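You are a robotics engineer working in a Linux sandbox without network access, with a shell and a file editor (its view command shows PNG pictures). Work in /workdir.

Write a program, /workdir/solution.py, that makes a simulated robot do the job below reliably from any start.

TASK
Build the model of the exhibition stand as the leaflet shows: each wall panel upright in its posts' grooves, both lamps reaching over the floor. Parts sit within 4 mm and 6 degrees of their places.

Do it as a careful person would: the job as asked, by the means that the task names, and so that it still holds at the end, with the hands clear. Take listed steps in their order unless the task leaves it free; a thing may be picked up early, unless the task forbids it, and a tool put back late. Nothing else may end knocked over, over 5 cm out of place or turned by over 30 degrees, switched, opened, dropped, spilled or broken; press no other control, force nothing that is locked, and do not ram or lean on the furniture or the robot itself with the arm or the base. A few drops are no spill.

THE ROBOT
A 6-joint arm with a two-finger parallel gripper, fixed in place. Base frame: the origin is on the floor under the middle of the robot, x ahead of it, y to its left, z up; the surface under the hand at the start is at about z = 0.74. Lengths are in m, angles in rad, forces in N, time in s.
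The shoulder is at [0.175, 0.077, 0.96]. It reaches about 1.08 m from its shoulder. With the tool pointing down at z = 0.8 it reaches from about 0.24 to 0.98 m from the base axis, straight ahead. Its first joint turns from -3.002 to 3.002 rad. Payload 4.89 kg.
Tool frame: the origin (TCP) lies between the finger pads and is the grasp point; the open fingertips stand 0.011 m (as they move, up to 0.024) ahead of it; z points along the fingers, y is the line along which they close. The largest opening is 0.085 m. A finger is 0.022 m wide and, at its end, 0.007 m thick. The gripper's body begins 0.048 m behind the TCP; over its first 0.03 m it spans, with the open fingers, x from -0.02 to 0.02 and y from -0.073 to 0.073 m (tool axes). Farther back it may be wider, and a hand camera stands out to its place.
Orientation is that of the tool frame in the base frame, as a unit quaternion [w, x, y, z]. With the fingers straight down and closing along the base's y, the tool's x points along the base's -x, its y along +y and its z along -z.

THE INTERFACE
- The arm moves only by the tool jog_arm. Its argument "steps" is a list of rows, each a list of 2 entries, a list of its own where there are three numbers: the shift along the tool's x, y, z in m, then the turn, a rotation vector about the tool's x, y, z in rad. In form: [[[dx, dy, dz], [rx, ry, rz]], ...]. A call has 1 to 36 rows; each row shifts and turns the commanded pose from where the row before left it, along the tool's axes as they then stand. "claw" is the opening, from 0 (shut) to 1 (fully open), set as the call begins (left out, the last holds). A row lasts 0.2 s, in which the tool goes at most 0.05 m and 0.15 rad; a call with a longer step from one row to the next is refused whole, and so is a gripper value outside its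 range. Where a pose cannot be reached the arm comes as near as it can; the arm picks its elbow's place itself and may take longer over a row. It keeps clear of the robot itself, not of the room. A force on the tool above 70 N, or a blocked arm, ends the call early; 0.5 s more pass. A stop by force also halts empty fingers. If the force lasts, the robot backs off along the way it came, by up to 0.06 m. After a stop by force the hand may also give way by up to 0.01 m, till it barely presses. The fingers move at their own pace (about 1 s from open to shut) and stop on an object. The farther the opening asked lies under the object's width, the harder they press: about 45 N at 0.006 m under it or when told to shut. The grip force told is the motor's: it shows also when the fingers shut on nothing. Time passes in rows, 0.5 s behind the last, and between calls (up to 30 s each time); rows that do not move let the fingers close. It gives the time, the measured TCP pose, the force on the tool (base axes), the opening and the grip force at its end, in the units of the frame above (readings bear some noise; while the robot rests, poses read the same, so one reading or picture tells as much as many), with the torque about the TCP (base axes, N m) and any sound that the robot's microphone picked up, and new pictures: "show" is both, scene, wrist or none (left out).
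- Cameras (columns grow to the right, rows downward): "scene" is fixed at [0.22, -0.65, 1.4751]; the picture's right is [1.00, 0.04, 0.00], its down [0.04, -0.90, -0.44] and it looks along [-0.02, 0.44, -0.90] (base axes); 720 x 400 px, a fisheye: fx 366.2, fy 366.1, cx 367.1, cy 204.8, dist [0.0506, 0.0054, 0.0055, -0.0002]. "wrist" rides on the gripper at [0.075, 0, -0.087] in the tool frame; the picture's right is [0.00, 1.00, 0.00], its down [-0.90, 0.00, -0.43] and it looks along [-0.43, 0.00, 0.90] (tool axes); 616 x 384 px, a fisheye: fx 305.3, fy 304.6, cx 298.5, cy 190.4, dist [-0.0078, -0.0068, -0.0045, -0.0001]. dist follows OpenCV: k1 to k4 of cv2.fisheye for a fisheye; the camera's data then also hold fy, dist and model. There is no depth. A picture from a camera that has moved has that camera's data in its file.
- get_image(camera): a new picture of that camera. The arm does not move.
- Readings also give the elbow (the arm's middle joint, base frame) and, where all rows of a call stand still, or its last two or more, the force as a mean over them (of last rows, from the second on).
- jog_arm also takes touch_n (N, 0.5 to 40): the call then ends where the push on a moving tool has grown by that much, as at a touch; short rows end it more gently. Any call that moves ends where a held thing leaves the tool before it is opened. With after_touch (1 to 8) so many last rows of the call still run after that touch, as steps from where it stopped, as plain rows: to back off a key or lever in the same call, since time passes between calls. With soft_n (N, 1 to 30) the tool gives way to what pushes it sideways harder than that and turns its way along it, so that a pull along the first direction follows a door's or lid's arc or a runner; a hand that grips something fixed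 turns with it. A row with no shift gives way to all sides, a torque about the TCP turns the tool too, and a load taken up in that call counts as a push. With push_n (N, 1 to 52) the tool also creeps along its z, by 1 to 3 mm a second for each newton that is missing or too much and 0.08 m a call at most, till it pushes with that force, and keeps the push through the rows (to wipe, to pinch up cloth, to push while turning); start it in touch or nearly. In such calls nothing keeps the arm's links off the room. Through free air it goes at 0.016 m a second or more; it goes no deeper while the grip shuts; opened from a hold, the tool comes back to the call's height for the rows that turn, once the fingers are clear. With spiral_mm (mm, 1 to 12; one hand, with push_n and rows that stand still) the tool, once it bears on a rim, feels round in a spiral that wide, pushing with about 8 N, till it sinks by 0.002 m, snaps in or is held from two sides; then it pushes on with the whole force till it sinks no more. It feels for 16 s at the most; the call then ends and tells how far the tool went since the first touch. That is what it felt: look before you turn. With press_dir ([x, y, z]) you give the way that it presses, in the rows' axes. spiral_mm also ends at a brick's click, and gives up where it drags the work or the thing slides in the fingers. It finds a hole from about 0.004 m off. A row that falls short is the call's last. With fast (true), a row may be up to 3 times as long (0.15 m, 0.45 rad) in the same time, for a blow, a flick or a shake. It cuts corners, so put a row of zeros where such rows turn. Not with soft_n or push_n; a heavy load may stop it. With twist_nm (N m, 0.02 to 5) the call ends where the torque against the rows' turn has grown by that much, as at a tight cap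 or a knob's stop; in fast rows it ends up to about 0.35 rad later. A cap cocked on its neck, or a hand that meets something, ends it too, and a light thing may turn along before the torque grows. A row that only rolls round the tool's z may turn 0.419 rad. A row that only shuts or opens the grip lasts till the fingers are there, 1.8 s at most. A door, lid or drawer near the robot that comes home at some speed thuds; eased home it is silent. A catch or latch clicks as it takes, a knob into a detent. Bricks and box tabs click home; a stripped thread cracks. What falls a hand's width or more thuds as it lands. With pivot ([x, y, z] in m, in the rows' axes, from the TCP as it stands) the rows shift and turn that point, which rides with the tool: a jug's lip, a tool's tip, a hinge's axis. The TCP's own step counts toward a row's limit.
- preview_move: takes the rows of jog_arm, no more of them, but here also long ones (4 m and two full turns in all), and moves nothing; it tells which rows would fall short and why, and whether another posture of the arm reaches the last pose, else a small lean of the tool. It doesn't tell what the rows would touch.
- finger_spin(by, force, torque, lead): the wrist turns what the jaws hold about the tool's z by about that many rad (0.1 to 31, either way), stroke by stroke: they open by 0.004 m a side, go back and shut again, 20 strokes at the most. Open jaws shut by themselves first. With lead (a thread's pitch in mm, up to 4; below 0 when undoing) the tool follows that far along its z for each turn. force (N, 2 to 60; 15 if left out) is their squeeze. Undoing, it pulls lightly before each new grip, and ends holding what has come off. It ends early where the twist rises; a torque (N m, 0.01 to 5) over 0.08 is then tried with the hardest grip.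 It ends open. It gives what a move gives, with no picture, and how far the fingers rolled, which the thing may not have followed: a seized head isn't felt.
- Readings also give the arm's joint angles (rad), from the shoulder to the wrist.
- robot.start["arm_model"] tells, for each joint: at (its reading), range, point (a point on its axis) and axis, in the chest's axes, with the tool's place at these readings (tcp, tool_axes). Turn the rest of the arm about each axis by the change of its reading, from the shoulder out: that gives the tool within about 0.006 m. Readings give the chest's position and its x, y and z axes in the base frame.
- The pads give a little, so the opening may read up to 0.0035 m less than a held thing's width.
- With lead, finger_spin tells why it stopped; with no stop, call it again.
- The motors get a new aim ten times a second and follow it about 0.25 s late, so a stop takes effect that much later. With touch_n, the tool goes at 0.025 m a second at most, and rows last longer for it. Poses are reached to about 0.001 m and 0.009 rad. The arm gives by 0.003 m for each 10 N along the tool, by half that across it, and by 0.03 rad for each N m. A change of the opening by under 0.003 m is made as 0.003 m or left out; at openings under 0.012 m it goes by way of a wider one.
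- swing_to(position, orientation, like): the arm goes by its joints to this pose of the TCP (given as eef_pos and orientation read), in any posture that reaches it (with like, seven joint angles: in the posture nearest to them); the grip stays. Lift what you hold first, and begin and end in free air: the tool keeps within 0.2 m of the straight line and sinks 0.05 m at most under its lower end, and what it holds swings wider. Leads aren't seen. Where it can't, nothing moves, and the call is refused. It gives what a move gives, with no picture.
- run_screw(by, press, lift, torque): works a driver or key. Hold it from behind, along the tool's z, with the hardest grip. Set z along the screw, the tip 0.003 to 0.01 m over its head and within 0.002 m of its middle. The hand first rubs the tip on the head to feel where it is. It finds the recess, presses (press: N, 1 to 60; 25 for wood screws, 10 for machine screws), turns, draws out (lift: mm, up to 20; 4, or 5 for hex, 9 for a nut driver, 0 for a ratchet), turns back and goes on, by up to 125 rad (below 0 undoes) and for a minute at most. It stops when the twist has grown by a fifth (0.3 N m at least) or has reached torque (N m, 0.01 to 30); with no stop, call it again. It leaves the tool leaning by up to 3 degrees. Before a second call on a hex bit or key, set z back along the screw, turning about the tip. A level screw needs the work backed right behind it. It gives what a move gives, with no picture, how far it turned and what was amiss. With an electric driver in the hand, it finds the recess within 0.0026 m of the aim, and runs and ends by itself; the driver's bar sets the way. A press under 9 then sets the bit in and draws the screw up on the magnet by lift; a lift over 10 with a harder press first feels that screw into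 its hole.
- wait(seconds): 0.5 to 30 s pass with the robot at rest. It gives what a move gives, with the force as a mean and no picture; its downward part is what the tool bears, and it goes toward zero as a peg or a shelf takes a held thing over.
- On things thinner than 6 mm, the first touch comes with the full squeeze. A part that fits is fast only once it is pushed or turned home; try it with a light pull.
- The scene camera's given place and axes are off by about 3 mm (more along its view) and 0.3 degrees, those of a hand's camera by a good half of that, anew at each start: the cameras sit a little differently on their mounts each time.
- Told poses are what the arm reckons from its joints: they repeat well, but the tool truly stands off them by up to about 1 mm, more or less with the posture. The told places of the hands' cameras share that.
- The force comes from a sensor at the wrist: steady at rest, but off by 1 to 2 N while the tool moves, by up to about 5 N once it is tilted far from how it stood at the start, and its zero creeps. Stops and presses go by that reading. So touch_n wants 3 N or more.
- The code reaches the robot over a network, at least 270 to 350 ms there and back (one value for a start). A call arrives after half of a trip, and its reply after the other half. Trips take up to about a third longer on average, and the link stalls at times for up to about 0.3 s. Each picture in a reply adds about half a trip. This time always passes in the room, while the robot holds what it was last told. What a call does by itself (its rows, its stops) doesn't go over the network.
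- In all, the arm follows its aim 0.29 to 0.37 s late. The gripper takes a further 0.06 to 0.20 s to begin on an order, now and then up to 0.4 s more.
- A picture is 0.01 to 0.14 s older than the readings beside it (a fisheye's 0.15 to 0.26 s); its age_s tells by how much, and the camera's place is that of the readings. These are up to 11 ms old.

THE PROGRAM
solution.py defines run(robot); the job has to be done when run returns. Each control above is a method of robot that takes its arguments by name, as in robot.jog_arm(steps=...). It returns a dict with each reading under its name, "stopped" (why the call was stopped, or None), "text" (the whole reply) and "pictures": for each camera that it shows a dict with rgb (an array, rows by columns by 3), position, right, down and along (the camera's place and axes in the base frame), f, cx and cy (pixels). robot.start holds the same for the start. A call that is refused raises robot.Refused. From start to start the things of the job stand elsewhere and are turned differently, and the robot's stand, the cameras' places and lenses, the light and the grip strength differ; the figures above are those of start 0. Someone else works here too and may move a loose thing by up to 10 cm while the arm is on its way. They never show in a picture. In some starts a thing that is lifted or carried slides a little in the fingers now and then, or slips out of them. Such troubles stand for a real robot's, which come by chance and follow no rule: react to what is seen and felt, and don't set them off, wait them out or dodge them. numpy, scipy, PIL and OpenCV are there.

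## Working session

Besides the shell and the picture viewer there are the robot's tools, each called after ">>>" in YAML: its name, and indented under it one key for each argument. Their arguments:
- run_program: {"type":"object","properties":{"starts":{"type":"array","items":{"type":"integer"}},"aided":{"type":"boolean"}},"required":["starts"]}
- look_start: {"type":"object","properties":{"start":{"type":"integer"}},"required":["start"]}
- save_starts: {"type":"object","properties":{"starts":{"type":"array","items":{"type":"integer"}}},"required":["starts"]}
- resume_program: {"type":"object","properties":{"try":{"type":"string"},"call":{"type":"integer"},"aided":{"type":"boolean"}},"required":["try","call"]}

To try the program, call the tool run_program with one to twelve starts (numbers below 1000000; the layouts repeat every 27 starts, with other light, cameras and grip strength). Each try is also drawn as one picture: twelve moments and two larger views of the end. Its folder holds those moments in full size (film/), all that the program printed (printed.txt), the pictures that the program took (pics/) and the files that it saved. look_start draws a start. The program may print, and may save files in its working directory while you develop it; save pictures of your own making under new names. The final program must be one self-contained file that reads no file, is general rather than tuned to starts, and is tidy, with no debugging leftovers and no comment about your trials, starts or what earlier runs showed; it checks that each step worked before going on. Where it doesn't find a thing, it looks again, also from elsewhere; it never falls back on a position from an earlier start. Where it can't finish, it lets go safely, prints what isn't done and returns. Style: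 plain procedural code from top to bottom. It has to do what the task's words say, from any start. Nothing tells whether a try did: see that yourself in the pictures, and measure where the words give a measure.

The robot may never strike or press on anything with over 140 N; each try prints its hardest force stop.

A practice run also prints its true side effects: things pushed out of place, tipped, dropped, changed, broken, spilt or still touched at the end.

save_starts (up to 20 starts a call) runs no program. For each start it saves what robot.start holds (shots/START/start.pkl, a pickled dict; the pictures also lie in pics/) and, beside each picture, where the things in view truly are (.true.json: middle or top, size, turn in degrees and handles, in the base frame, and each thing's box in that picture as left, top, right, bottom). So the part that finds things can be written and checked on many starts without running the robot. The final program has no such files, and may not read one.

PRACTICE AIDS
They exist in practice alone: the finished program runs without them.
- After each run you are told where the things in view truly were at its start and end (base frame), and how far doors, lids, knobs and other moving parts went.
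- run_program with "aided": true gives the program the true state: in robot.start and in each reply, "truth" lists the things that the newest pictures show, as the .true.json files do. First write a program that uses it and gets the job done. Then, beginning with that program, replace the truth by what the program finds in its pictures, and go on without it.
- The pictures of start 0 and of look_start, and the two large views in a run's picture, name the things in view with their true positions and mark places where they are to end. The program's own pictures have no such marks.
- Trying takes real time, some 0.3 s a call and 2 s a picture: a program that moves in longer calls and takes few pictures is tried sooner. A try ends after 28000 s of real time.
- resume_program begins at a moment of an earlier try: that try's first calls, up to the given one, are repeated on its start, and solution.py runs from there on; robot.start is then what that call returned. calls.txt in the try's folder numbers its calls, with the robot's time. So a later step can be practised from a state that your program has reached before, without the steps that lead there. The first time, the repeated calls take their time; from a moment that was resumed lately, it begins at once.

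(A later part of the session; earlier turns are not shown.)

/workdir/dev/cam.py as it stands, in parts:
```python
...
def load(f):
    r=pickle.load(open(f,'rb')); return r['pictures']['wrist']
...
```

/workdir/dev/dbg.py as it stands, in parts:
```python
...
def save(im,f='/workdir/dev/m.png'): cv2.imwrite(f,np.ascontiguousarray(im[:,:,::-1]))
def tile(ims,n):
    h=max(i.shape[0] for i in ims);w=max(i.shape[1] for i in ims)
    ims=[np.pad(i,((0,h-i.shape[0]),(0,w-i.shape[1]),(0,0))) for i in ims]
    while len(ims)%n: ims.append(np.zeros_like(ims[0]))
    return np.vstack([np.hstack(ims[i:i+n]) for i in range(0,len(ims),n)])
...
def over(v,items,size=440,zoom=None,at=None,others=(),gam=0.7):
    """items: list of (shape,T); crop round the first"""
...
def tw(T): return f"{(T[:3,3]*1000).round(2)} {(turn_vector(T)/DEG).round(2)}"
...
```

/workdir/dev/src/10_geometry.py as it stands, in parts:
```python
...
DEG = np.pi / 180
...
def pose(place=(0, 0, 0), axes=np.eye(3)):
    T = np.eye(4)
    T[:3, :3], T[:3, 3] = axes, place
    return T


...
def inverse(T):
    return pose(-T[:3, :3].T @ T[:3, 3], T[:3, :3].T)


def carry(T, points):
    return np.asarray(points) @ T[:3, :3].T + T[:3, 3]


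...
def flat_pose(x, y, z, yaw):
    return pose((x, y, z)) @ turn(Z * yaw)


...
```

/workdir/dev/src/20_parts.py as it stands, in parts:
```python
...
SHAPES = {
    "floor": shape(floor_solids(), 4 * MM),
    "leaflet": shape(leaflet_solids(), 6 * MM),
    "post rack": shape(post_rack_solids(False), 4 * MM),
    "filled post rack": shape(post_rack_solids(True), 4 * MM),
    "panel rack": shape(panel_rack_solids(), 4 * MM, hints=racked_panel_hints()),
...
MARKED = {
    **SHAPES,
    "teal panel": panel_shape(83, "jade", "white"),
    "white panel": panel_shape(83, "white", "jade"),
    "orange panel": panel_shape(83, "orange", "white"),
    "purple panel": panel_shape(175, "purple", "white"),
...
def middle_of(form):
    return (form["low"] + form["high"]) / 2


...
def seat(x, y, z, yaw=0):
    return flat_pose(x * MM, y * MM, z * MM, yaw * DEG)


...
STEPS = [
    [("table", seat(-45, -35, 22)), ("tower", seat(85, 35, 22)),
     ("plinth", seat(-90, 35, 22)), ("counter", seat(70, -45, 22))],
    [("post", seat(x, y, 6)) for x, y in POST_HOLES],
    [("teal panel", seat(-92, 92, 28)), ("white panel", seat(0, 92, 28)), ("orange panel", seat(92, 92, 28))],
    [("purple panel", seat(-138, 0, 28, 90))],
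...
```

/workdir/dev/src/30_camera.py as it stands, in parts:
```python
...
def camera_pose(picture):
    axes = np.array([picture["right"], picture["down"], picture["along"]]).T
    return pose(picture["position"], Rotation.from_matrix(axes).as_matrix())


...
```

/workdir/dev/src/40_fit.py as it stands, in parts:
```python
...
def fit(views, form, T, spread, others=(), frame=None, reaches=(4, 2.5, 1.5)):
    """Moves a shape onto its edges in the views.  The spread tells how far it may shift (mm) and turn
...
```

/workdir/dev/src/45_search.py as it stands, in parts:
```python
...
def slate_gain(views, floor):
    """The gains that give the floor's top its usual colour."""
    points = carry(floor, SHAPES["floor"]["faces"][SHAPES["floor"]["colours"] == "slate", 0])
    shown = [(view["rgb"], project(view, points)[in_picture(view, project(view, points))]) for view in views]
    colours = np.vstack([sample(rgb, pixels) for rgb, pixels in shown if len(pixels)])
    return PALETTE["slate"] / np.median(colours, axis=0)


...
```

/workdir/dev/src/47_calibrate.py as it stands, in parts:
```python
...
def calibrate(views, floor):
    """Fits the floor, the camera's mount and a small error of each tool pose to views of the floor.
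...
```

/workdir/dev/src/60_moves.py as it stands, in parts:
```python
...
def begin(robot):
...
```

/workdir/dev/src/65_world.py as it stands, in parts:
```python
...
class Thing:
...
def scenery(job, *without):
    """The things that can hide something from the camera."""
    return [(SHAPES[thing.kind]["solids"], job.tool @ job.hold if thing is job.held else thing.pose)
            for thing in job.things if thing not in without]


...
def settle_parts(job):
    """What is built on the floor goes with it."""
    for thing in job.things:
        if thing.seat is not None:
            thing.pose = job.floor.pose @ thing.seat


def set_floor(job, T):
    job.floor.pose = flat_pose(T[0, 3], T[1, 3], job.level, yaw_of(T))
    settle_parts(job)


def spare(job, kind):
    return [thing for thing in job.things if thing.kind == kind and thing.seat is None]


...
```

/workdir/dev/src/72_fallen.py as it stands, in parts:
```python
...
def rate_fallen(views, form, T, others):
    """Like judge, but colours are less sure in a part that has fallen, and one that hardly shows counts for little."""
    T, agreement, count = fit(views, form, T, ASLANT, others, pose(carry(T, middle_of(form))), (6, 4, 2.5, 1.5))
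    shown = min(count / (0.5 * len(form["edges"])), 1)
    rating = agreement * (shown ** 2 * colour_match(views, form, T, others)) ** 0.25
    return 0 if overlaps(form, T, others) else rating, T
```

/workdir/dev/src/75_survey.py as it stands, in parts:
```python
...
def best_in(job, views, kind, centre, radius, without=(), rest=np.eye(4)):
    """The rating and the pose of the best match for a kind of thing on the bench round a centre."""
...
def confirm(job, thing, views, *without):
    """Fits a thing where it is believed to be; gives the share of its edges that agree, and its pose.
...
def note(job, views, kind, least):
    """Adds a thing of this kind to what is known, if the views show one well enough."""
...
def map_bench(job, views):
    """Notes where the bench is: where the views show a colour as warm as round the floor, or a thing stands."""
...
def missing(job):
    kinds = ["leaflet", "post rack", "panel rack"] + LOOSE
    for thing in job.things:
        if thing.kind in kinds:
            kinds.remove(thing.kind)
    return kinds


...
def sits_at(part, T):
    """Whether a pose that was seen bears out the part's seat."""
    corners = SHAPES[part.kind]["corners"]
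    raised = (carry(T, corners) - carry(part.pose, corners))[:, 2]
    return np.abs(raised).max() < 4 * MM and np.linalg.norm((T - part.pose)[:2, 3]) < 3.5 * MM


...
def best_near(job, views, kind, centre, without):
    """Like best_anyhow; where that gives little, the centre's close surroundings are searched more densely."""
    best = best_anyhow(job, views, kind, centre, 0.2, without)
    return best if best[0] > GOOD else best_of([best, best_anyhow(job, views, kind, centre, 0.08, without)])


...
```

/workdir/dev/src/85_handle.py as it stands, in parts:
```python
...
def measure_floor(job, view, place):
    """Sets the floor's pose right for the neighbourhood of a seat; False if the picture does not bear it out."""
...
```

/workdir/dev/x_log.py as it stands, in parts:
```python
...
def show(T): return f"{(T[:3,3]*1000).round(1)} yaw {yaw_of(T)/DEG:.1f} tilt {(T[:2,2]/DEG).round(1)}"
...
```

View /tmp/a.png

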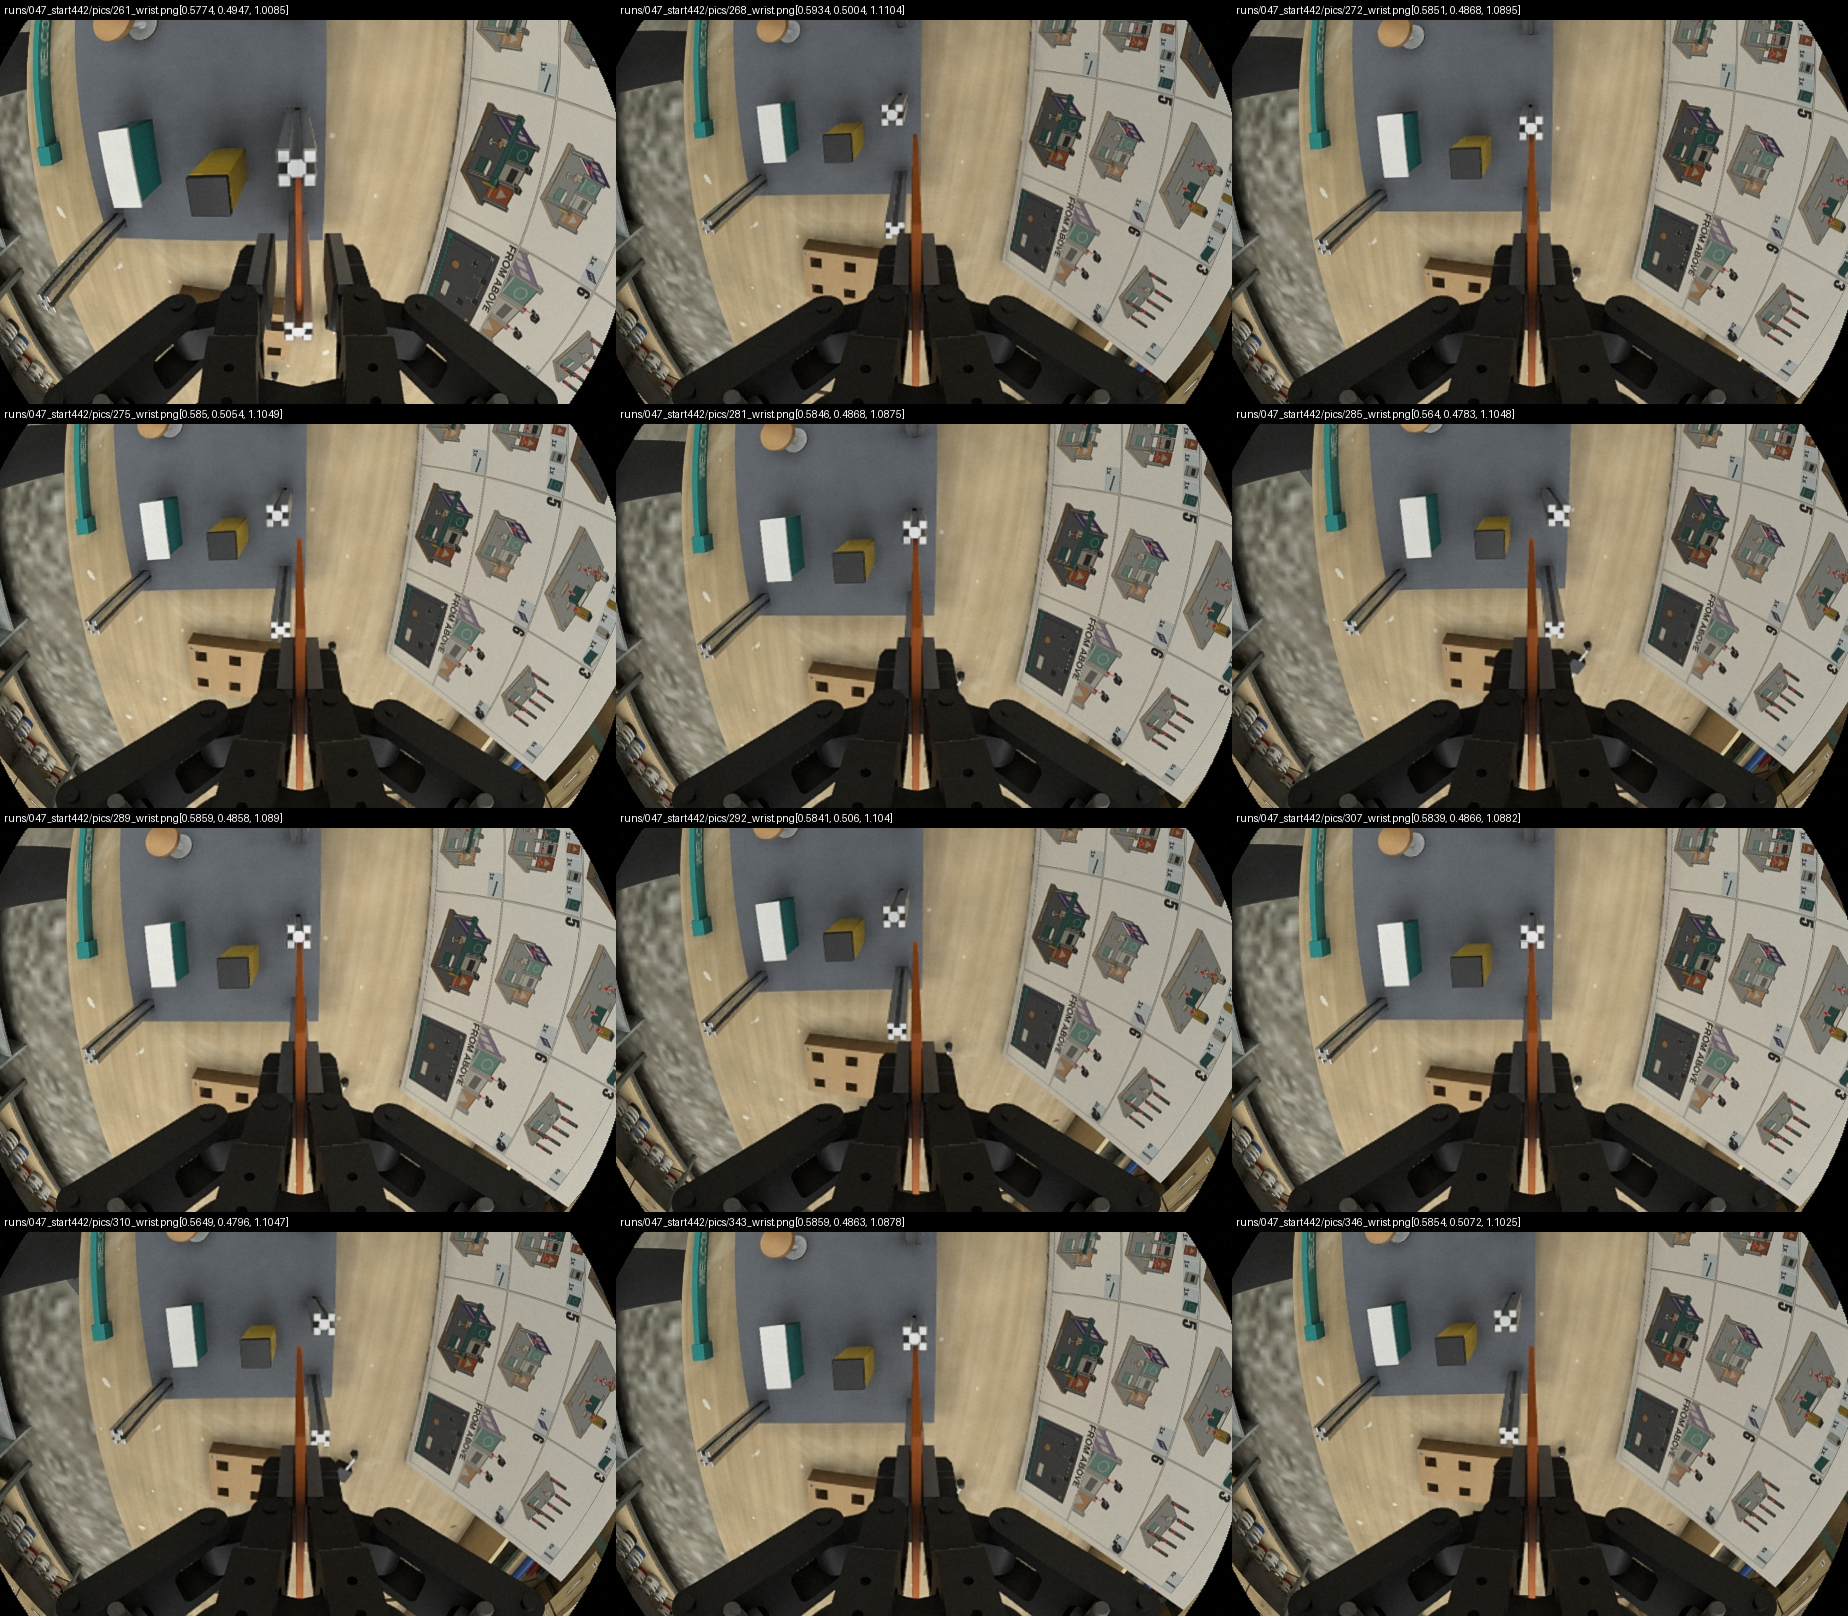

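```bash
cd /workdir; python3 - <<'E'
from PIL import Image, ImageDraw
import glob,json
ns=(244,250,256,257,258,259,388,392,397,398,403,413)
W=Image.new('RGB',(3*616,4*404))
for k,n in enumerate(ns):
    f=f'runs/047_start442/pics/{n:03d}_wrist.png'
    W.paste(Image.open(f),((k%3)*616,(k//3)*404+20))
    ImageDraw.Draw(W).text(((k%3)*616+4,(k//3)*404+4),f+str(json.load(open(f[:-3]+'json'))['position']))
W.save('/tmp/a.png')
E
cat dev/src/40_fit.py dev/src/60_moves.py
```

```text
# ---------------------------------------------------------------- fitting shapes to edges

def slopes(view):
    """The picture's colour gradients along its columns and rows."""
    if "slopes" not in view:
        smooth = cv2.GaussianBlur(view["rgb"].astype(np.float32), (0, 0), 0.55)
        view["slopes"] = [cv2.Sobel(smooth, -1, dx, 1 - dx, scale=1 / 8) for dx in (1, 0)]
    return view["slopes"]


def in_picture(view, pixels, border=6):
    size = np.array(view["rgb"].shape[1::-1])
    off_axis = np.linalg.norm((pixels - view["centre"]) / view["focal"], axis=-1)
    return ((pixels > border) & (pixels < size - 1 - border)).all(-1) & (off_axis < 0.98)


def first_hits(view, directions, others):
    """Distances along rays from the camera to the fingers or to other things, given as (solids, pose)."""
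    nearest = np.full(len(directions), np.inf)
    for solids, T in [(finger_solids(view["opening"]), view["tool"]), *others]:
        eye = carry(inverse(T), view["eye"][:3, 3])
        nearest = np.minimum(nearest, distances_to(solids, eye, directions @ T[:3, :3]))
    return nearest


def visible_edges(view, form, T, others):
    """The rows of the shape's edges that this view should show."""
    edges = form["edges"]
    sight = carry(inverse(T), view["eye"][:3, 3]) - edges[:, 0]
    facing = np.einsum("nk,njk->nj", unit(sight), edges[:, 2:]) > 0
    rounded = (edges[:, 2] * edges[:, 3]).sum(1) > 0.8
    across = np.abs((unit(sight) * edges[:, 1]).sum(1)) < 0.985
    edges = edges[np.where(rounded, facing[:, 0] ^ facing[:, 1], facing.any(1)) & across]
    edges = edges[in_picture(view, project(view, carry(T, edges[:, 0])))]
    sight = carry(T, edges[:, 0]) - view["eye"][:3, 3]
    hits = first_hits(view, unit(sight), [(form["solids"], T), *others])
    return edges[hits > np.linalg.norm(sight, axis=1)]


def edge_offsets(view, edges, T, reach):
    """For edge points: their places, how many pixels a shift moves them across the edge,
    how many pixels off the picture's edge lies, and how strong that is."""
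    points, tangents = carry(T, edges[:, 0]), edges[:, 1] @ T[:3, :3].T
    outward = unit(np.cross(points - view["eye"][:3, 3], tangents))
    pixels, ahead, aside = project(view, np.array([points, points + 1e-5 * tangents, points + 1e-5 * outward]))
    normals = unit(ahead - pixels)[:, ::-1] * (1, -1)
    leverage = outward * (((aside - pixels) * normals).sum(1) / 1e-5)[:, None]
    steps = np.arange(-reach - 0.5, reach + 0.6, 0.5)
    probes = pixels[:, None] + steps[:, None] * normals[:, None]
    slope = sum(sample(image, probes, cv2.INTER_CUBIC) * normals[:, None, k, None]
                for k, image in enumerate(slopes(view)))
    strength = np.linalg.norm(slope, axis=2)
    before, here, after = strength[:, :-2], strength[:, 1:-1], strength[:, 2:]
    merit = np.where((here >= before) & (here > after), np.sqrt(here), 0) * np.exp(-(steps[1:-1] / reach) ** 2)
    best = np.arange(len(edges)), merit.argmax(1)
    bend = np.minimum(before[best] - 2 * here[best] + after[best], -1e-6)
    offsets = steps[1:-1][best[1]] + np.clip(0.25 * (before[best] - after[best]) / bend, -0.25, 0.25)
    return points, leverage, offsets, np.where(merit[best] > 0, here[best], 0)


def twist_rows(points, leverage, frame):
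    """How the offsets change with a small shift and turn in this frame."""
    return np.c_[leverage @ frame[:3, :3], np.cross(points - frame[:3, 3], leverage) @ frame[:3, :3]]


def twisted(frame, twist):
    return frame @ pose(twist[:3]) @ turn(twist[3:]) @ inverse(frame)


def robust_step(rows, offsets, strength, spread, so_far, reach):
    """A least squares step that heeds the prior spread and disregards stray edges."""
    trust = np.clip((strength - 2) / 6, 0, 1) / 0.6 ** 2
    step = np.zeros(len(spread))
    for scale in np.geomspace(reach / 2, max(reach / 6, 0.35), 6):
        weights = trust / (1 + ((offsets - rows @ step) / scale) ** 2) ** 1.5
        normal = rows.T @ (rows * weights[:, None]) + np.diag(spread ** -2.0)
        step = np.linalg.solve(normal, rows.T @ (weights * offsets) - so_far / spread ** 2)
    return step, np.linalg.inv(normal)


def fit(views, form, T, spread, others=(), frame=None, reaches=(4, 2.5, 1.5)):
    """Moves a shape onto its edges in the views.  The spread tells how far it may shift (mm) and turn
    (degrees) in the frame.  Gives the pose, the share of its edges that agree, and their number."""
    frame = pose(T[:3, 3]) if frame is None else frame
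    spread = np.multiply(spread, [MM] * 3 + [DEG] * 3) + 1e-6
    twist, first = np.zeros(6), T
    for reach in reaches:
        found = [edge_offsets(view, visible_edges(view, form, T, others), T, reach) for view in views]
        points, leverage, offsets, strength = map(np.concatenate, zip(*found))
        rows = twist_rows(points, leverage, moved(frame, frame[:3, :3] @ twist[:3]))
        step, _ = robust_step(rows, offsets, strength, spread, twist, reach)
        twist += step
        T = twisted(frame, twist) @ first
    agree = (np.abs(offsets - rows @ step) < 0.7) & (strength > 4)
    return T, agree.sum() / (len(agree) + 5), agree.sum()


# ---------------------------------------------------------------- moving

class Trouble(Exception):
    """A step that did not work out."""


def take_reply(job, reply):
    job.reply = reply
    w, x, y, z = reply["orientation"]
    job.tool = pose(reply["eef_pos"], Rotation.from_quat([x, y, z, w]).as_matrix())
    job.width = reply["grip_width"]


def has_hold(job):
    return job.width > job.grasp.width / 2


def jog(job, poses, **options):
    """Runs through the poses, one row each, and keeps track of where the arm is aimed."""
    for first in range(0, len(poses), 36):
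        stations = [job.aim] + list(poses[first:first + 36])
        steps = [inverse(A) @ B for A, B in zip(stations, stations[1:])]
        rows = [[step[:3, 3].round(7).tolist(), turn_vector(step).round(7).tolist()] for step in steps]
        now = {key: value for key, value in options.items() if key != "show" or first + 36 >= len(poses)}
        take_reply(job, job.robot.jog_arm(steps=rows, **now))
        job.aim = stations[-1]
        distance, angle = apart(job.tool, job.aim)
        arrived = not job.reply["stopped"] and distance < (8 + 0.3 * options.get("touch_n", 0)) * MM and angle < 0.06
        if not arrived:
            fine = [between(A, B, share) for A, B in zip(stations, stations[1:]) for share in np.linspace(0, 1, 26)]
            job.aim = min(fine, key=lambda T: np.dot(apart(T, job.tool), (1, 0.05)))
        if job.held and not has_hold(job):
            raise Trouble(f"the {job.held.kind} slipped out of the fingers")
        if not arrived:
            return False
    return True


def settle_aim(job):
    """In free air the arm stands within a millimetre and half a degree of its aim."""
    shift = job.tool[:3, 3] - job.aim[:3, 3]
    twist = turn_vector(job.tool @ inverse(job.aim))
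    job.aim = pose(job.aim[:3, 3] + shift - np.clip(shift, -0.9 * MM, 0.9 * MM),
                   turn(twist - np.clip(twist, -0.007, 0.007))[:3, :3] @ job.aim[:3, :3])


def line(A, B, step=0.04):
    distance, angle = apart(A, B)
    count = int(max(distance / step, angle / (3.3 * step))) + 1
    return [between(A, B, (k + 1) / count) for k in range(count)]


def arc(arm, A, B, step=0.04):
    """Poses from A to B, evenly in the joints."""
    ends = joints_for(arm, [A, B])[0]
    count = 1
    while True:
        poses = arm_frames(arm, np.linspace(*ends, count + 1))[3]
        sizes = np.array([apart(P, Q) for P, Q in zip(poses, poses[1:])]) / (step, 3.3 * step)
        if sizes.max() <= 1.1:
            return list(poses[1:-1]) + [B]
        count = int(count * sizes.max()) + 1


def glide(job, poses, **options):
    """A move through free air, which has to arrive."""
    arrived = jog(job, poses, **options)
    settle_aim(job)
    if not arrived:
        raise Trouble("the arm did not arrive: " + (job.reply["stopped"] or "it fell short"))


def snap(job, poses=(), **options):
    """Takes a picture with the wrist camera, after a move if one is given."""
    last = poses[-1] if len(poses) else job.aim
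    glide(job, list(poses) + [last] * 4, show="wrist", **options)
    picture = job.reply["pictures"]["wrist"]
    return {"rgb": picture["rgb"], "tool": job.tool, "eye": job.tool @ job.mount, "opening": job.width,
            "focal": np.array([picture["f"], picture["fy"]]), "centre": np.array([picture["cx"], picture["cy"]]),
            "lens": np.r_[picture["dist"][::-1], 1.0], "gain": job.gain}


def polar(job, radius, bearing, z):
    return np.r_[job.arm["foot"][:2] + radius * np.array([np.cos(bearing), np.sin(bearing)]), z]


def bearing_of(job, point):
    """The distance and the direction of a point from the arm's first axis."""
    x, y = point[:2] - job.arm["foot"][:2]
    return np.hypot(x, y), np.arctan2(y, x)


def begin(robot):
    job = SimpleNamespace(robot=robot, arm=arm_sizes(robot.start), gain=np.ones(3), level=0.74, things=[],
                          held=None, floor=None, bench=None, floor_drawn=False, bad_grasps=[],
                          chance=np.random.default_rng(0))
    take_reply(job, robot.start)
    job.tool[:3, :3] = Rotation.from_matrix(np.transpose(robot.start["arm_model"]["tool_axes"])).as_matrix()
    job.aim = job.tool
    job.mount = inverse(job.tool) @ camera_pose(robot.start["pictures"]["wrist"])
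    return job
```

View /tmp/a.png

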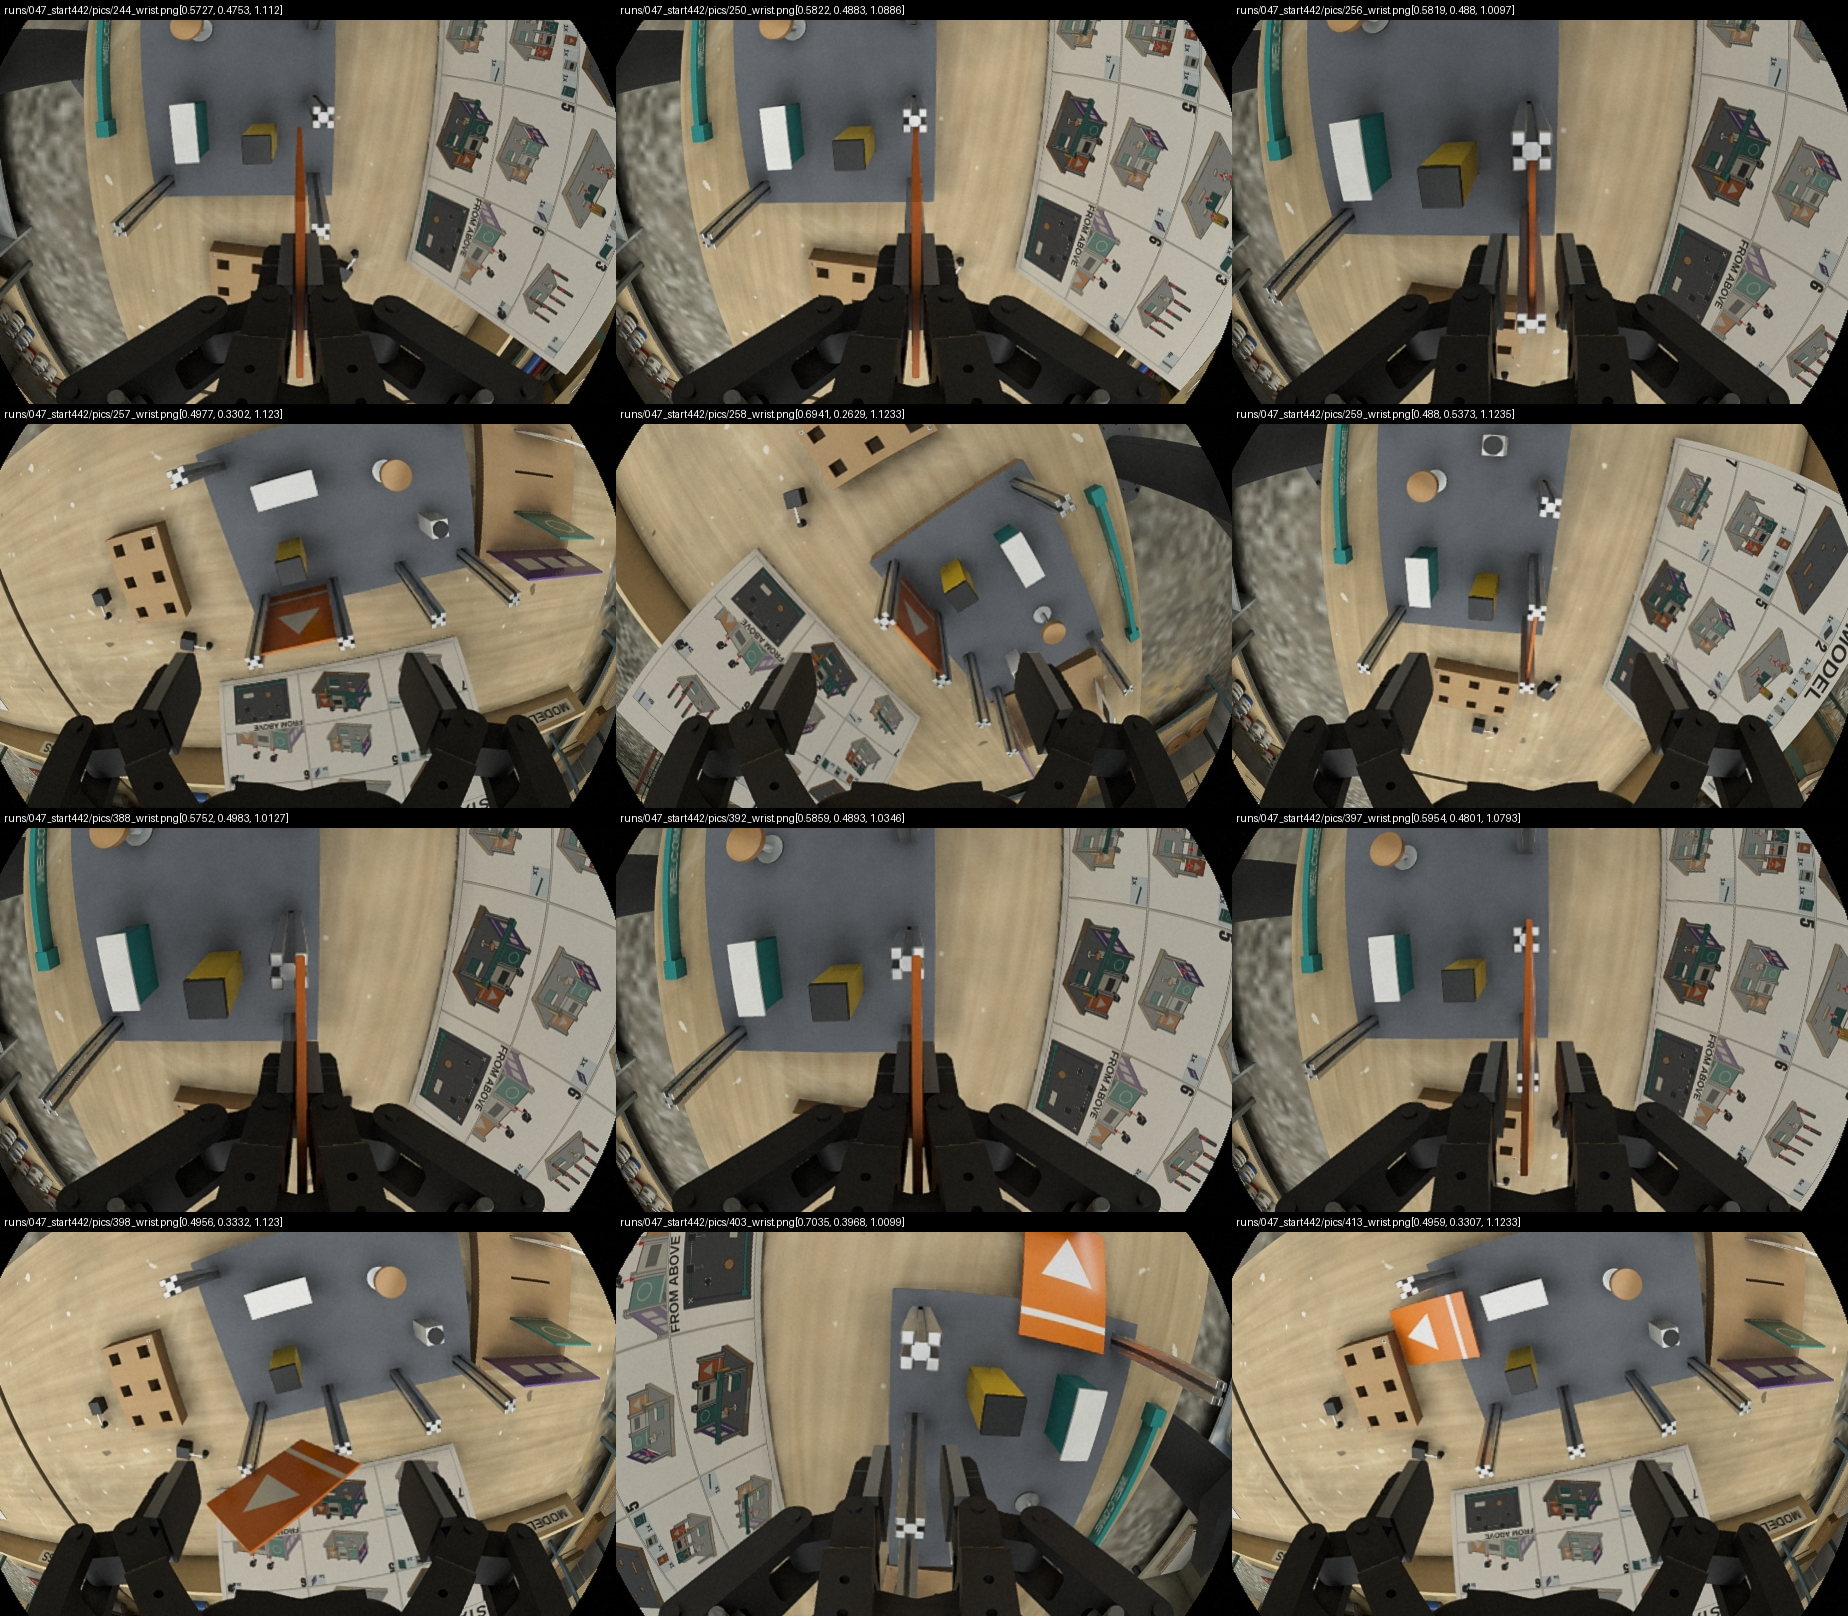

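>>> save_starts:
  starts: [442]

```text
shots/442: start.pkl, pics/000_scene.true.json, pics/000_wrist.true.json
```

```bash
cd /workdir/dev; cat src/45_search.py src/47_calibrate.py; ls ../runs/047_start442/pics | grep wrist.png | head -24 | tr '\n' ' '; cat x_res.py; cat ed.py
```

```text
# ---------------------------------------------------------------- searching by colour

# How each material looks from above, and how much darker it is on a side.  The counter's top shades its sides.
PALETTE = {"slate": (117, 125, 132), "board": (152, 129, 95), "black": (82, 84, 83), "metal": (232, 232, 225),
           "white": (240, 241, 238), "cork": (200, 170, 129), "yellow": (225, 192, 66), "green": (84, 168, 165),
           "teal": (82, 157, 151), "jade": (78, 146, 138), "orange": (215, 130, 68), "purple": (125, 98, 165),
           "paper": (165, 165, 155), "hole": (52, 46, 38)}
SHADE = {**dict.fromkeys(PALETTE, (0.6, 0.565, 0.49)), "green": (0.545, 0.435, 0.36)}
BENCH = (193, 179, 144)
GOOD = 0.5
UPRIGHT = (8, 8, 1, 0.1, 0.1, 20)


def tones(rgb):
    """Brightness and two hues, as logarithms."""
    red, green, blue = np.moveaxis(np.log(np.asarray(rgb, np.float32) + 15), -1, 0)
    return np.stack([(red + green + blue) / 3, red - green, blue - green], axis=-1)


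def bench_gain(rgb):
    """The gains that give the bench, which is the largest bright area, its usual colour.
    A colour that is cut off at full brightness goes by blue."""
    pixels = rgb.reshape(-1, 3).astype(float)
    low, high = np.percentile(pixels.sum(1), (75, 95))
    colour = np.median(pixels[(pixels.sum(1) >= low) & (pixels.sum(1) <= high)] + 1e-6, axis=0)
    return np.where(colour > 250, (BENCH / colour).min(), BENCH / colour)


def slate_gain(views, floor):
    """The gains that give the floor's top its usual colour."""
    points = carry(floor, SHAPES["floor"]["faces"][SHAPES["floor"]["colours"] == "slate", 0])
    shown = [(view["rgb"], project(view, points)[in_picture(view, project(view, points))]) for view in views]
    colours = np.vstack([sample(rgb, pixels) for rgb, pixels in shown if len(pixels)])
    return PALETTE["slate"] / np.median(colours, axis=0)


def likeness(view, colour, from_above):
    """A picture of how well each pixel matches a material, from 0 to 1.  A strong hue may show stronger still."""
    if "tones" not in view:
        view["tones"] = tones(cv2.GaussianBlur(view["rgb"], (0, 0), 0.6) * view["gain"])
    if (colour, from_above) not in view:
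        wanted = tones(np.minimum(np.multiply(PALETTE[colour], 1 if from_above else SHADE[colour]), 255 * view["gain"]))
        contrast, off = wanted - tones(BENCH), view["tones"] - wanted
        leeway = 0.04 + 0.2 * np.abs(contrast)
        leeway[0] = 0.2 if from_above and colour != "metal" else 0.33
        stronger = (off * contrast > 0) & (np.abs(contrast) > (9, 0.3, 0.3))
        view[colour, from_above] = np.exp(-0.5 * ((off / leeway / (1 + 3 * stronger)) ** 2).sum(-1)).astype(np.float32)
    return view[colour, from_above]


def colour_match(views, form, T, others):
    """How well the visible faces have their colours, each material counting alike.  Metal mirrors on its sides."""
    faces, colours = form["faces"][:400], form["colours"][:400]
    points, normals = carry(T, faces[:, 0]), faces[:, 1] @ T[:3, :3].T
    kinds = np.char.add(colours.astype(str), np.where(normals[:, 2] > 0.4, " top", " side"))
    scores = {kind: [] for kind in kinds}
    for view in views:
        sight, pixels = points - view["eye"][:3, 3], project(view, points)
        shown = in_picture(view, pixels) & ((unit(sight) * normals).sum(1) < -0.25)
        shown &= first_hits(view, unit(sight), [(form["solids"], T), *others]) > np.linalg.norm(sight, axis=1)
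        patch = {"rgb": sample(view["rgb"], pixels)[None], "gain": view["gain"]}
        patch["tones"] = tones(patch["rgb"] * view["gain"])
        for kind in set(kinds[shown]) - {"metal side"}:
            match = likeness(patch, kind.split()[0], kind.endswith("top"))[0]
            scores[kind] += match[shown & (kinds == kind)].tolist()
    weights = np.sqrt([len(values) for values in scores.values()])
    return weights @ [np.mean(values or 0) for values in scores.values()] / (weights.sum() + 1)


def depth_map(view, others):
    """Distances to the fingers and to known things, for every second pixel."""
    rows, columns = view["rgb"].shape[:2]
    pixels = np.stack(np.meshgrid(np.arange(0, columns, 2), np.arange(0, rows, 2)), axis=-1)
    depth = first_hits(view, rays(view, pixels).reshape(-1, 3), others).reshape(pixels.shape[:2])
    depth[~in_picture(view, pixels)] = 0
    return cv2.erode(np.minimum(depth, 9).astype(np.float32), np.ones((2, 2)))


def colour_layer(views, depths, grid, colour, from_above):
    """How well the views agree that a material lies at each point of a grid."""
    total, count = 0, 0.6
    for view, depth in zip(views, depths):
        pixels = project(view, grid)
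        distance = np.linalg.norm(grid - view["eye"][:3, 3], axis=-1)
        weight = (sample(depth, pixels / 2, cv2.INTER_NEAREST) > distance - 4 * MM) * np.minimum(0.45 / distance, 1.5)
        total, count = total + weight * sample(likeness(view, colour, from_above), pixels), count + weight
    return (total / count).astype(np.float32)


def square_grid(centre, cell, cells):
    ticks = np.arange(-cells, cells + 1) * cell
    return np.stack(np.meshgrid(centre[0] + ticks, centre[1] + ticks, centre[2]), axis=-1)[:, :, 0]


def stencils(solids, rest, cell, cells):
    """Solids from straight above: for each material and height, a filter that answers to its outline."""
    eye = carry(inverse(rest), Z * 100)
    directions = unit(carry(inverse(rest), square_grid((0, 0, 0), cell / 2, 2 * cells).reshape(-1, 3)) - eye)
    heights = np.array([100 - distances_to([body], eye, directions, 0) for body in solids])
    colours = np.array([body["colour"] or "" for body in solids])[heights.argmax(0)]
    heights = heights.max(0)
    levels = np.round((heights.max() - heights) / max(heights.max() / 6, 4 * MM))
    covered = (heights > -1) & (colours != "")
    for colour, level in sorted(set(zip(colours[covered], levels[covered]))):
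        mask = covered & (colours == colour) & (levels == level)
        whole, part = (cv2.pyrDown(m.reshape(4 * cells + 1, -1).astype(np.float32))
                       for m in (covered & (colours == colour) & (np.abs(levels - level) < 1.5), mask))
        outline = (whole - 0.85 * cv2.GaussianBlur(whole, (0, 0), 2.5)) * np.clip(
            cv2.GaussianBlur(part, (0, 0), 2.5) / (cv2.GaussianBlur(whole, (0, 0), 2.5) + 1e-4), 0, 1)
        yield colour, heights[mask].mean(), outline / (outline[outline > 0].sum() + 1) ** 0.6


def likely_poses(views, depths, form, rest, centre, radius, count):
    """Places and turns, within a square round the centre, where the shape's upper faces match the views."""
    corners = carry(rest, form["corners"])
    cell = np.clip(np.ptp(corners, axis=0)[:2].min() / 9, 2.5 * MM, 6 * MM)
    reach = np.linalg.norm(corners[:, :2], axis=1).max()
    rim, inner = int(reach / cell) + 6, int(radius / cell)
    layers = [(colour_layer(views, depths, square_grid(centre + Z * height, cell, inner + rim), colour, top), stencil)
              for solids, top in form["hints"] for colour, height, stencil in stencils(solids, rest, cell, rim)]
    best, best_yaw = np.full((2, 2 * inner + 1, 2 * inner + 1), -9, np.float32)
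    for yaw in np.linspace(0, 360, int(3 * reach / cell) + 8, endpoint=False):
        spin = cv2.getRotationMatrix2D((rim, rim), -yaw, 1)
        score = sum(cv2.matchTemplate(layer, cv2.warpAffine(stencil, spin, stencil.shape), cv2.TM_CCORR)
                    for layer, stencil in layers)
        best_yaw[score > best] = yaw * DEG
        best = np.maximum(best, score)
    rows, columns = np.nonzero((best == cv2.dilate(best, np.ones((7, 7)))) & (best > 0.25 * best.max()))
    order = np.argsort(-best[rows, columns])[:count]
    return [flat_pose(centre[0] + (x - inner) * cell, centre[1] + (y - inner) * cell, centre[2], best_yaw[y, x]) @ rest
            for y, x in zip(rows[order], columns[order])]


def overlaps(form, T, others):
    middles = [body["corners"].mean(0) for body in form["solids"]]
    return any(inside(solids, carry(inverse(U) @ T, middles)).any() for solids, U in others)


def judge(views, form, T, spread, others):
    """Fits a shape and rates the outcome by its edges and colours.  Its room must not be taken already."""
    T, agreement, _ = fit(views, form, T, spread, others, pose(carry(T, middle_of(form))), (6, 4, 2.5, 1.5))
    return 0 if overlaps(form, T, others) else agreement * np.sqrt(colour_match(views, form, T, others)), T


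def best_of(rated):
    return max(rated, key=lambda pair: pair[0], default=(0, None))


def search(views, form, rest, centre, radius, others, quarters):
    """The rating and the pose of the best match for a shape that rests on the level of the centre.
    Guesses are tried in their quarter turns till one is good; a weak best is fitted again from all round it."""
    def best_turned(T, shift=(0, 0, 0)):
        middle = carry(T, middle_of(form))
        return best_of(judge(views, form, moved(turned_about(middle, Z * k * np.pi / 2) @ T, shift), spread, others)
                       for k in quarters)

    spread = UPRIGHT if np.allclose(rest, np.eye(4)) else (8, 8, 4, 4, 4, 20)
    depths = [depth_map(view, others) for view in views]
    guesses = [T for T in likely_poses(views, depths, form, rest, centre, radius, 40) if not overlaps(form, T, others)]
    guesses[2:] = sorted(guesses[2:], key=lambda T: -colour_match(views, form, T, others))
    best = best_of(map(best_turned, guesses[:2]))
    for guess in guesses[2:2 + 24 // len(quarters)]:
        if best[0] < GOOD:
            best = best_of([best, best_turned(guess)])
    step = np.clip(np.linalg.norm(form["high"] - form["low"]) / 25, 3 * MM, 10 * MM)
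    for way in (X, -X, Y, -Y, X + Y, -X - Y, X - Y, Y - X):
        if 0 < best[0] < GOOD:
            best = best_of([best, best_turned(best[1], step * way)])
    return best


# ---------------------------------------------------------------- the camera's true place on the hand

def calibrate(views, floor):
    """Fits the floor, the camera's mount and a small error of each tool pose to views of the floor.
    Sets the views' eyes right, and gives the floor's pose and the mount's correction."""
    spread = np.r_[[10 * MM] * 2, 2 * MM, [0.001] * 2, 0.05, [2.5 * MM] * 2, 4 * MM, [0.006] * 3,
                   np.tile([0.6 * MM] * 3 + [0.0008] * 3, len(views))]
    twists = np.zeros((2 + len(views), 6))
    first, eyes = floor, [view["eye"] for view in views]
    for reach in (8, 5, 3, 2, 1.5, 1.5):
        found = []
        for k, view in enumerate(views):
            edges = visible_edges(view, SHAPES["floor"], floor, [])
            points, leverage, offsets, strength = edge_offsets(view, edges, floor, reach)
            rows = np.zeros((len(edges), *twists.shape))
            rows[:, 0] = twist_rows(points, leverage, pose(floor[:3, 3]))
            rows[:, 1] = -twist_rows(points, leverage, view["eye"])
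            rows[:, 2 + k] = -twist_rows(points, leverage, view["tool"])
            found.append((rows.reshape(-1, twists.size), offsets, strength))
        step, _ = robust_step(*map(np.concatenate, zip(*found)), spread, twists.ravel(), reach)
        twists += step.reshape(-1, 6)
        floor = twisted(pose(first[:3, 3]), twists[0]) @ first
        correction = twisted(np.eye(4), twists[1])
        for view, eye, twist in zip(views, eyes, twists[2:]):
            view["eye"] = twisted(view["tool"], twist) @ eye @ correction
    return floor, correction
000_wrist.png 002_wrist.png 003_wrist.png 005_wrist.png 006_wrist.png 008_wrist.png 009_wrist.png 011_wrist.png 012_wrist.png 014_wrist.png 015_wrist.png 017_wrist.png 018_wrist.png 020_wrist.png 021_wrist.png 023_wrist.png 026_wrist.png 031_wrist.png 040_wrist.png 050_wrist.png 053_wrist.png 062_wrist.png 069_wrist.png 072_wrist.png CASES={'/workdir/runs/042_start414/c/0301.pkl':'orange panel','/workdir/runs/042_start420/c/0084.pkl':'table'}
_run2=run
def run(robot):
    DEV.resume=min(CASES,key=lambda f:np.linalg.norm(pickle.load(open(f,'rb'))['tool'][:3,3]-robot.start['eef_pos']))
    kind=CASES[DEV.resume]
    DEV.stop=lambda job: kind not in [k for k,_ in open_tasks(job)] and not any(t.doubtful for t in job.things) or DEV.calls>int(DEV.resume[-8:-4])+220
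    _r=restore
    def r2(robot,f):
        job=_r(robot,f)
        for t in job.things:
            if t.doubtful: t.dropped=True
        return job
    globals()['restore']=r2
    _run2(robot)
import re
def sub(f,a,b):
    f='/workdir/dev/'+f; s=open(f).read(); assert s.count(a)==1,(f,a,s.count(a)); open(f,'w').write(s.replace(a,b))
def cut(f,name,new):
    f='/workdir/dev/'+f; s=open(f).read(); m=re.search(r'^def '+name+r'\(.*?(?=^\n\n(def |# ---|@|class |[A-Z_]+ =)|\Z)',s,re.S|re.M); assert m,name
    open(f,'w').write(s[:m.start()]+new.lstrip('\n')+s[m.end():] if new else s[:m.start()]+s[m.end()+2:])
```

```bash
cd /workdir/dev; cat > t131.py <<'E'
from wd import *
import json,os
RUN='047_start442'
st=pickle.load(open('/workdir/shots/442/start.pkl','rb'))
job=begin(SimpleNamespace(start=st)); told=job.mount.copy()
def view(n,opening=0.085):
    c=json.load(open(f'/workdir/runs/{RUN}/pics/{n:03d}_wrist.json'))
    rgb=cv2.imread(f'/workdir/runs/{RUN}/pics/{n:03d}_wrist.png')[:,:,::-1].copy()
    tool=camera_pose(c)@inverse(told)
    return dict(rgb=rgb,eye=tool@job.mount,tool=tool,opening=opening,gain=job.gain,focal=np.array([c['f'],c['fy']]),centre=np.array([c['cx'],c['cy']]),lens=np.r_[c['dist'][::-1],1.0])
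cf='cache/j442.pkl'
if not os.path.exists(cf):
    job.floor=Thing('floor',flat_pose(.515,.424,.74,-38*DEG)); job.things.append(job.floor)
    V=[view(n) for n in (3,5,6,8,9,11,12,14)]
    job.gain=slate_gain(V,job.floor.pose)
    for v in V: v['gain']=job.gain
    r,T=best_in(job,V,'floor',job.floor.pose[:3,3],0.15,[job.floor]); set_floor(job,T)
    fl,cor=calibrate(V+[view(n) for n in (15,17,18,20,21,23,26)],job.floor.pose)
    job.mount,job.level=job.mount@cor,fl[2,3]; set_floor(job,fl)
    for kind in missing(job): note(job,V,kind,0.33)
    map_bench(job,V)
    pickle.dump((job.mount,job.level,job.gain,job.bench,[(t.kind,t.pose) for t in job.things]),open(cf,'wb'))
job.mount,job.level,job.gain,job.bench,th=pickle.load(open(cf,'rb'))
job.things=[Thing(*t) for t in th]; job.floor=job.things[0]
for kind,place in STEPS[0]+STEPS[1]:
    spare(job,kind)[0].seat=place
P=spare(job,'orange panel')[0]; P.seat=seat(92,92,28); settle_parts(job)
if __name__=='__main__':
    print(show(job.floor.pose),[t.kind for t in job.things])
    v=view(256,0.021); print(measure_floor(job,v,P.seat),show(job.floor.pose))
    a,T=confirm(job,P,[v]); print('close',a,tw(inverse(P.pose)@T),sits_at(P,T))
    V=[view(n) for n in (257,258,259)]
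    a,T=confirm(job,P,V); print('far',a,tw(inverse(P.pose)@T),sits_at(P,T))
    set_floor(job,job.floor.pose)
    a,T=confirm(job,P,V); print('far',a,tw(inverse(P.pose)@T),sits_at(P,T))
    for form in SHAPES,MARKED:
        for sp,re in (((3,3,1,.7,.7,6),(10,6,3,1.5)),((1,1,1,.3,.3,.5),(3,1.5)),((1,1,1,.3,.3,.5),(4,2.5,1.5))):
            U,a,n=fit(V,form[P.kind],P.pose,sp,scenery(job,P),None,re); print(round(a,2),n,tw(inverse(P.pose)@U))
    r,U=rate_fallen(V,MARKED[P.kind],P.pose,scenery(job,P)); print('rate at seat',r,tw(inverse(P.pose)@U))
    for k in range(2):
        r,U=best_near(job,V,P.kind,carry(P.pose,middle_of(SHAPES[P.kind])),[P]); print('near',r,tw(inverse(P.pose)@U),sits_at(P,U))
    save(tile([over(v,[(SHAPES[P.kind],T),(SHAPES[P.kind],P.pose)],others=scenery(job,P)) for v in V],3))
E
OMP_NUM_THREADS=1 timeout 550 python3 t131.py
```

```text
[515.17 424.23 739.51] yaw -37.77 tilt [0. 0.] ['floor', 'leaflet', 'post rack', 'post', 'post', 'post', 'post', 'post', 'post', 'panel rack', 'white panel', 'orange panel', 'teal panel', 'purple panel', 'beam', 'counter', 'tower', 'table', 'plinth', 'lamp', 'lamp']
True [515.12 424.62 739.57] yaw -37.77 tilt [-0.    0.01]
close 0.9166666666666666 [-4.17  1.4  -0.46] [ 0.24 -0.32  0.04] False
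far 0.3953488372093023 [-5.9  -0.47 -2.33] [-0.3  -0.73  0.56] False
far 0.38953488372093026 [-5.92 -0.44 -2.18] [-0.31 -0.74  0.52] False
0.39 67 [-5.92 -0.44 -2.18] [-0.31 -0.74  0.52]
0.77 147 [ 0.14  0.63 -0.07] [ 0.08  0.06 -0.09]
0.77 145 [ 0.15  0.64 -0.07] [ 0.09  0.06 -0.09]
0.69 190 [-5.75  0.49  0.06] [ 0.02 -0.96 -0.41]
0.8 207 [ 0.14  0.59 -0.09] [0.05 0.08 0.01]
0.78 197 [ 0.14  0.59 -0.1 ] [0.05 0.08 0.01]
rate at seat 0.47800574601537965 [-0.4  0.6 -0.1] [0.06 0.49 0.1 ]
near 0.2739770115908992 [-5.31 18.29 -6.31] [ -3.86 -10.88 174.6 ] False
near 0.4657555528238299 [4.21 0.45 0.2 ] [  0.02  -0.07 179.97] False
```

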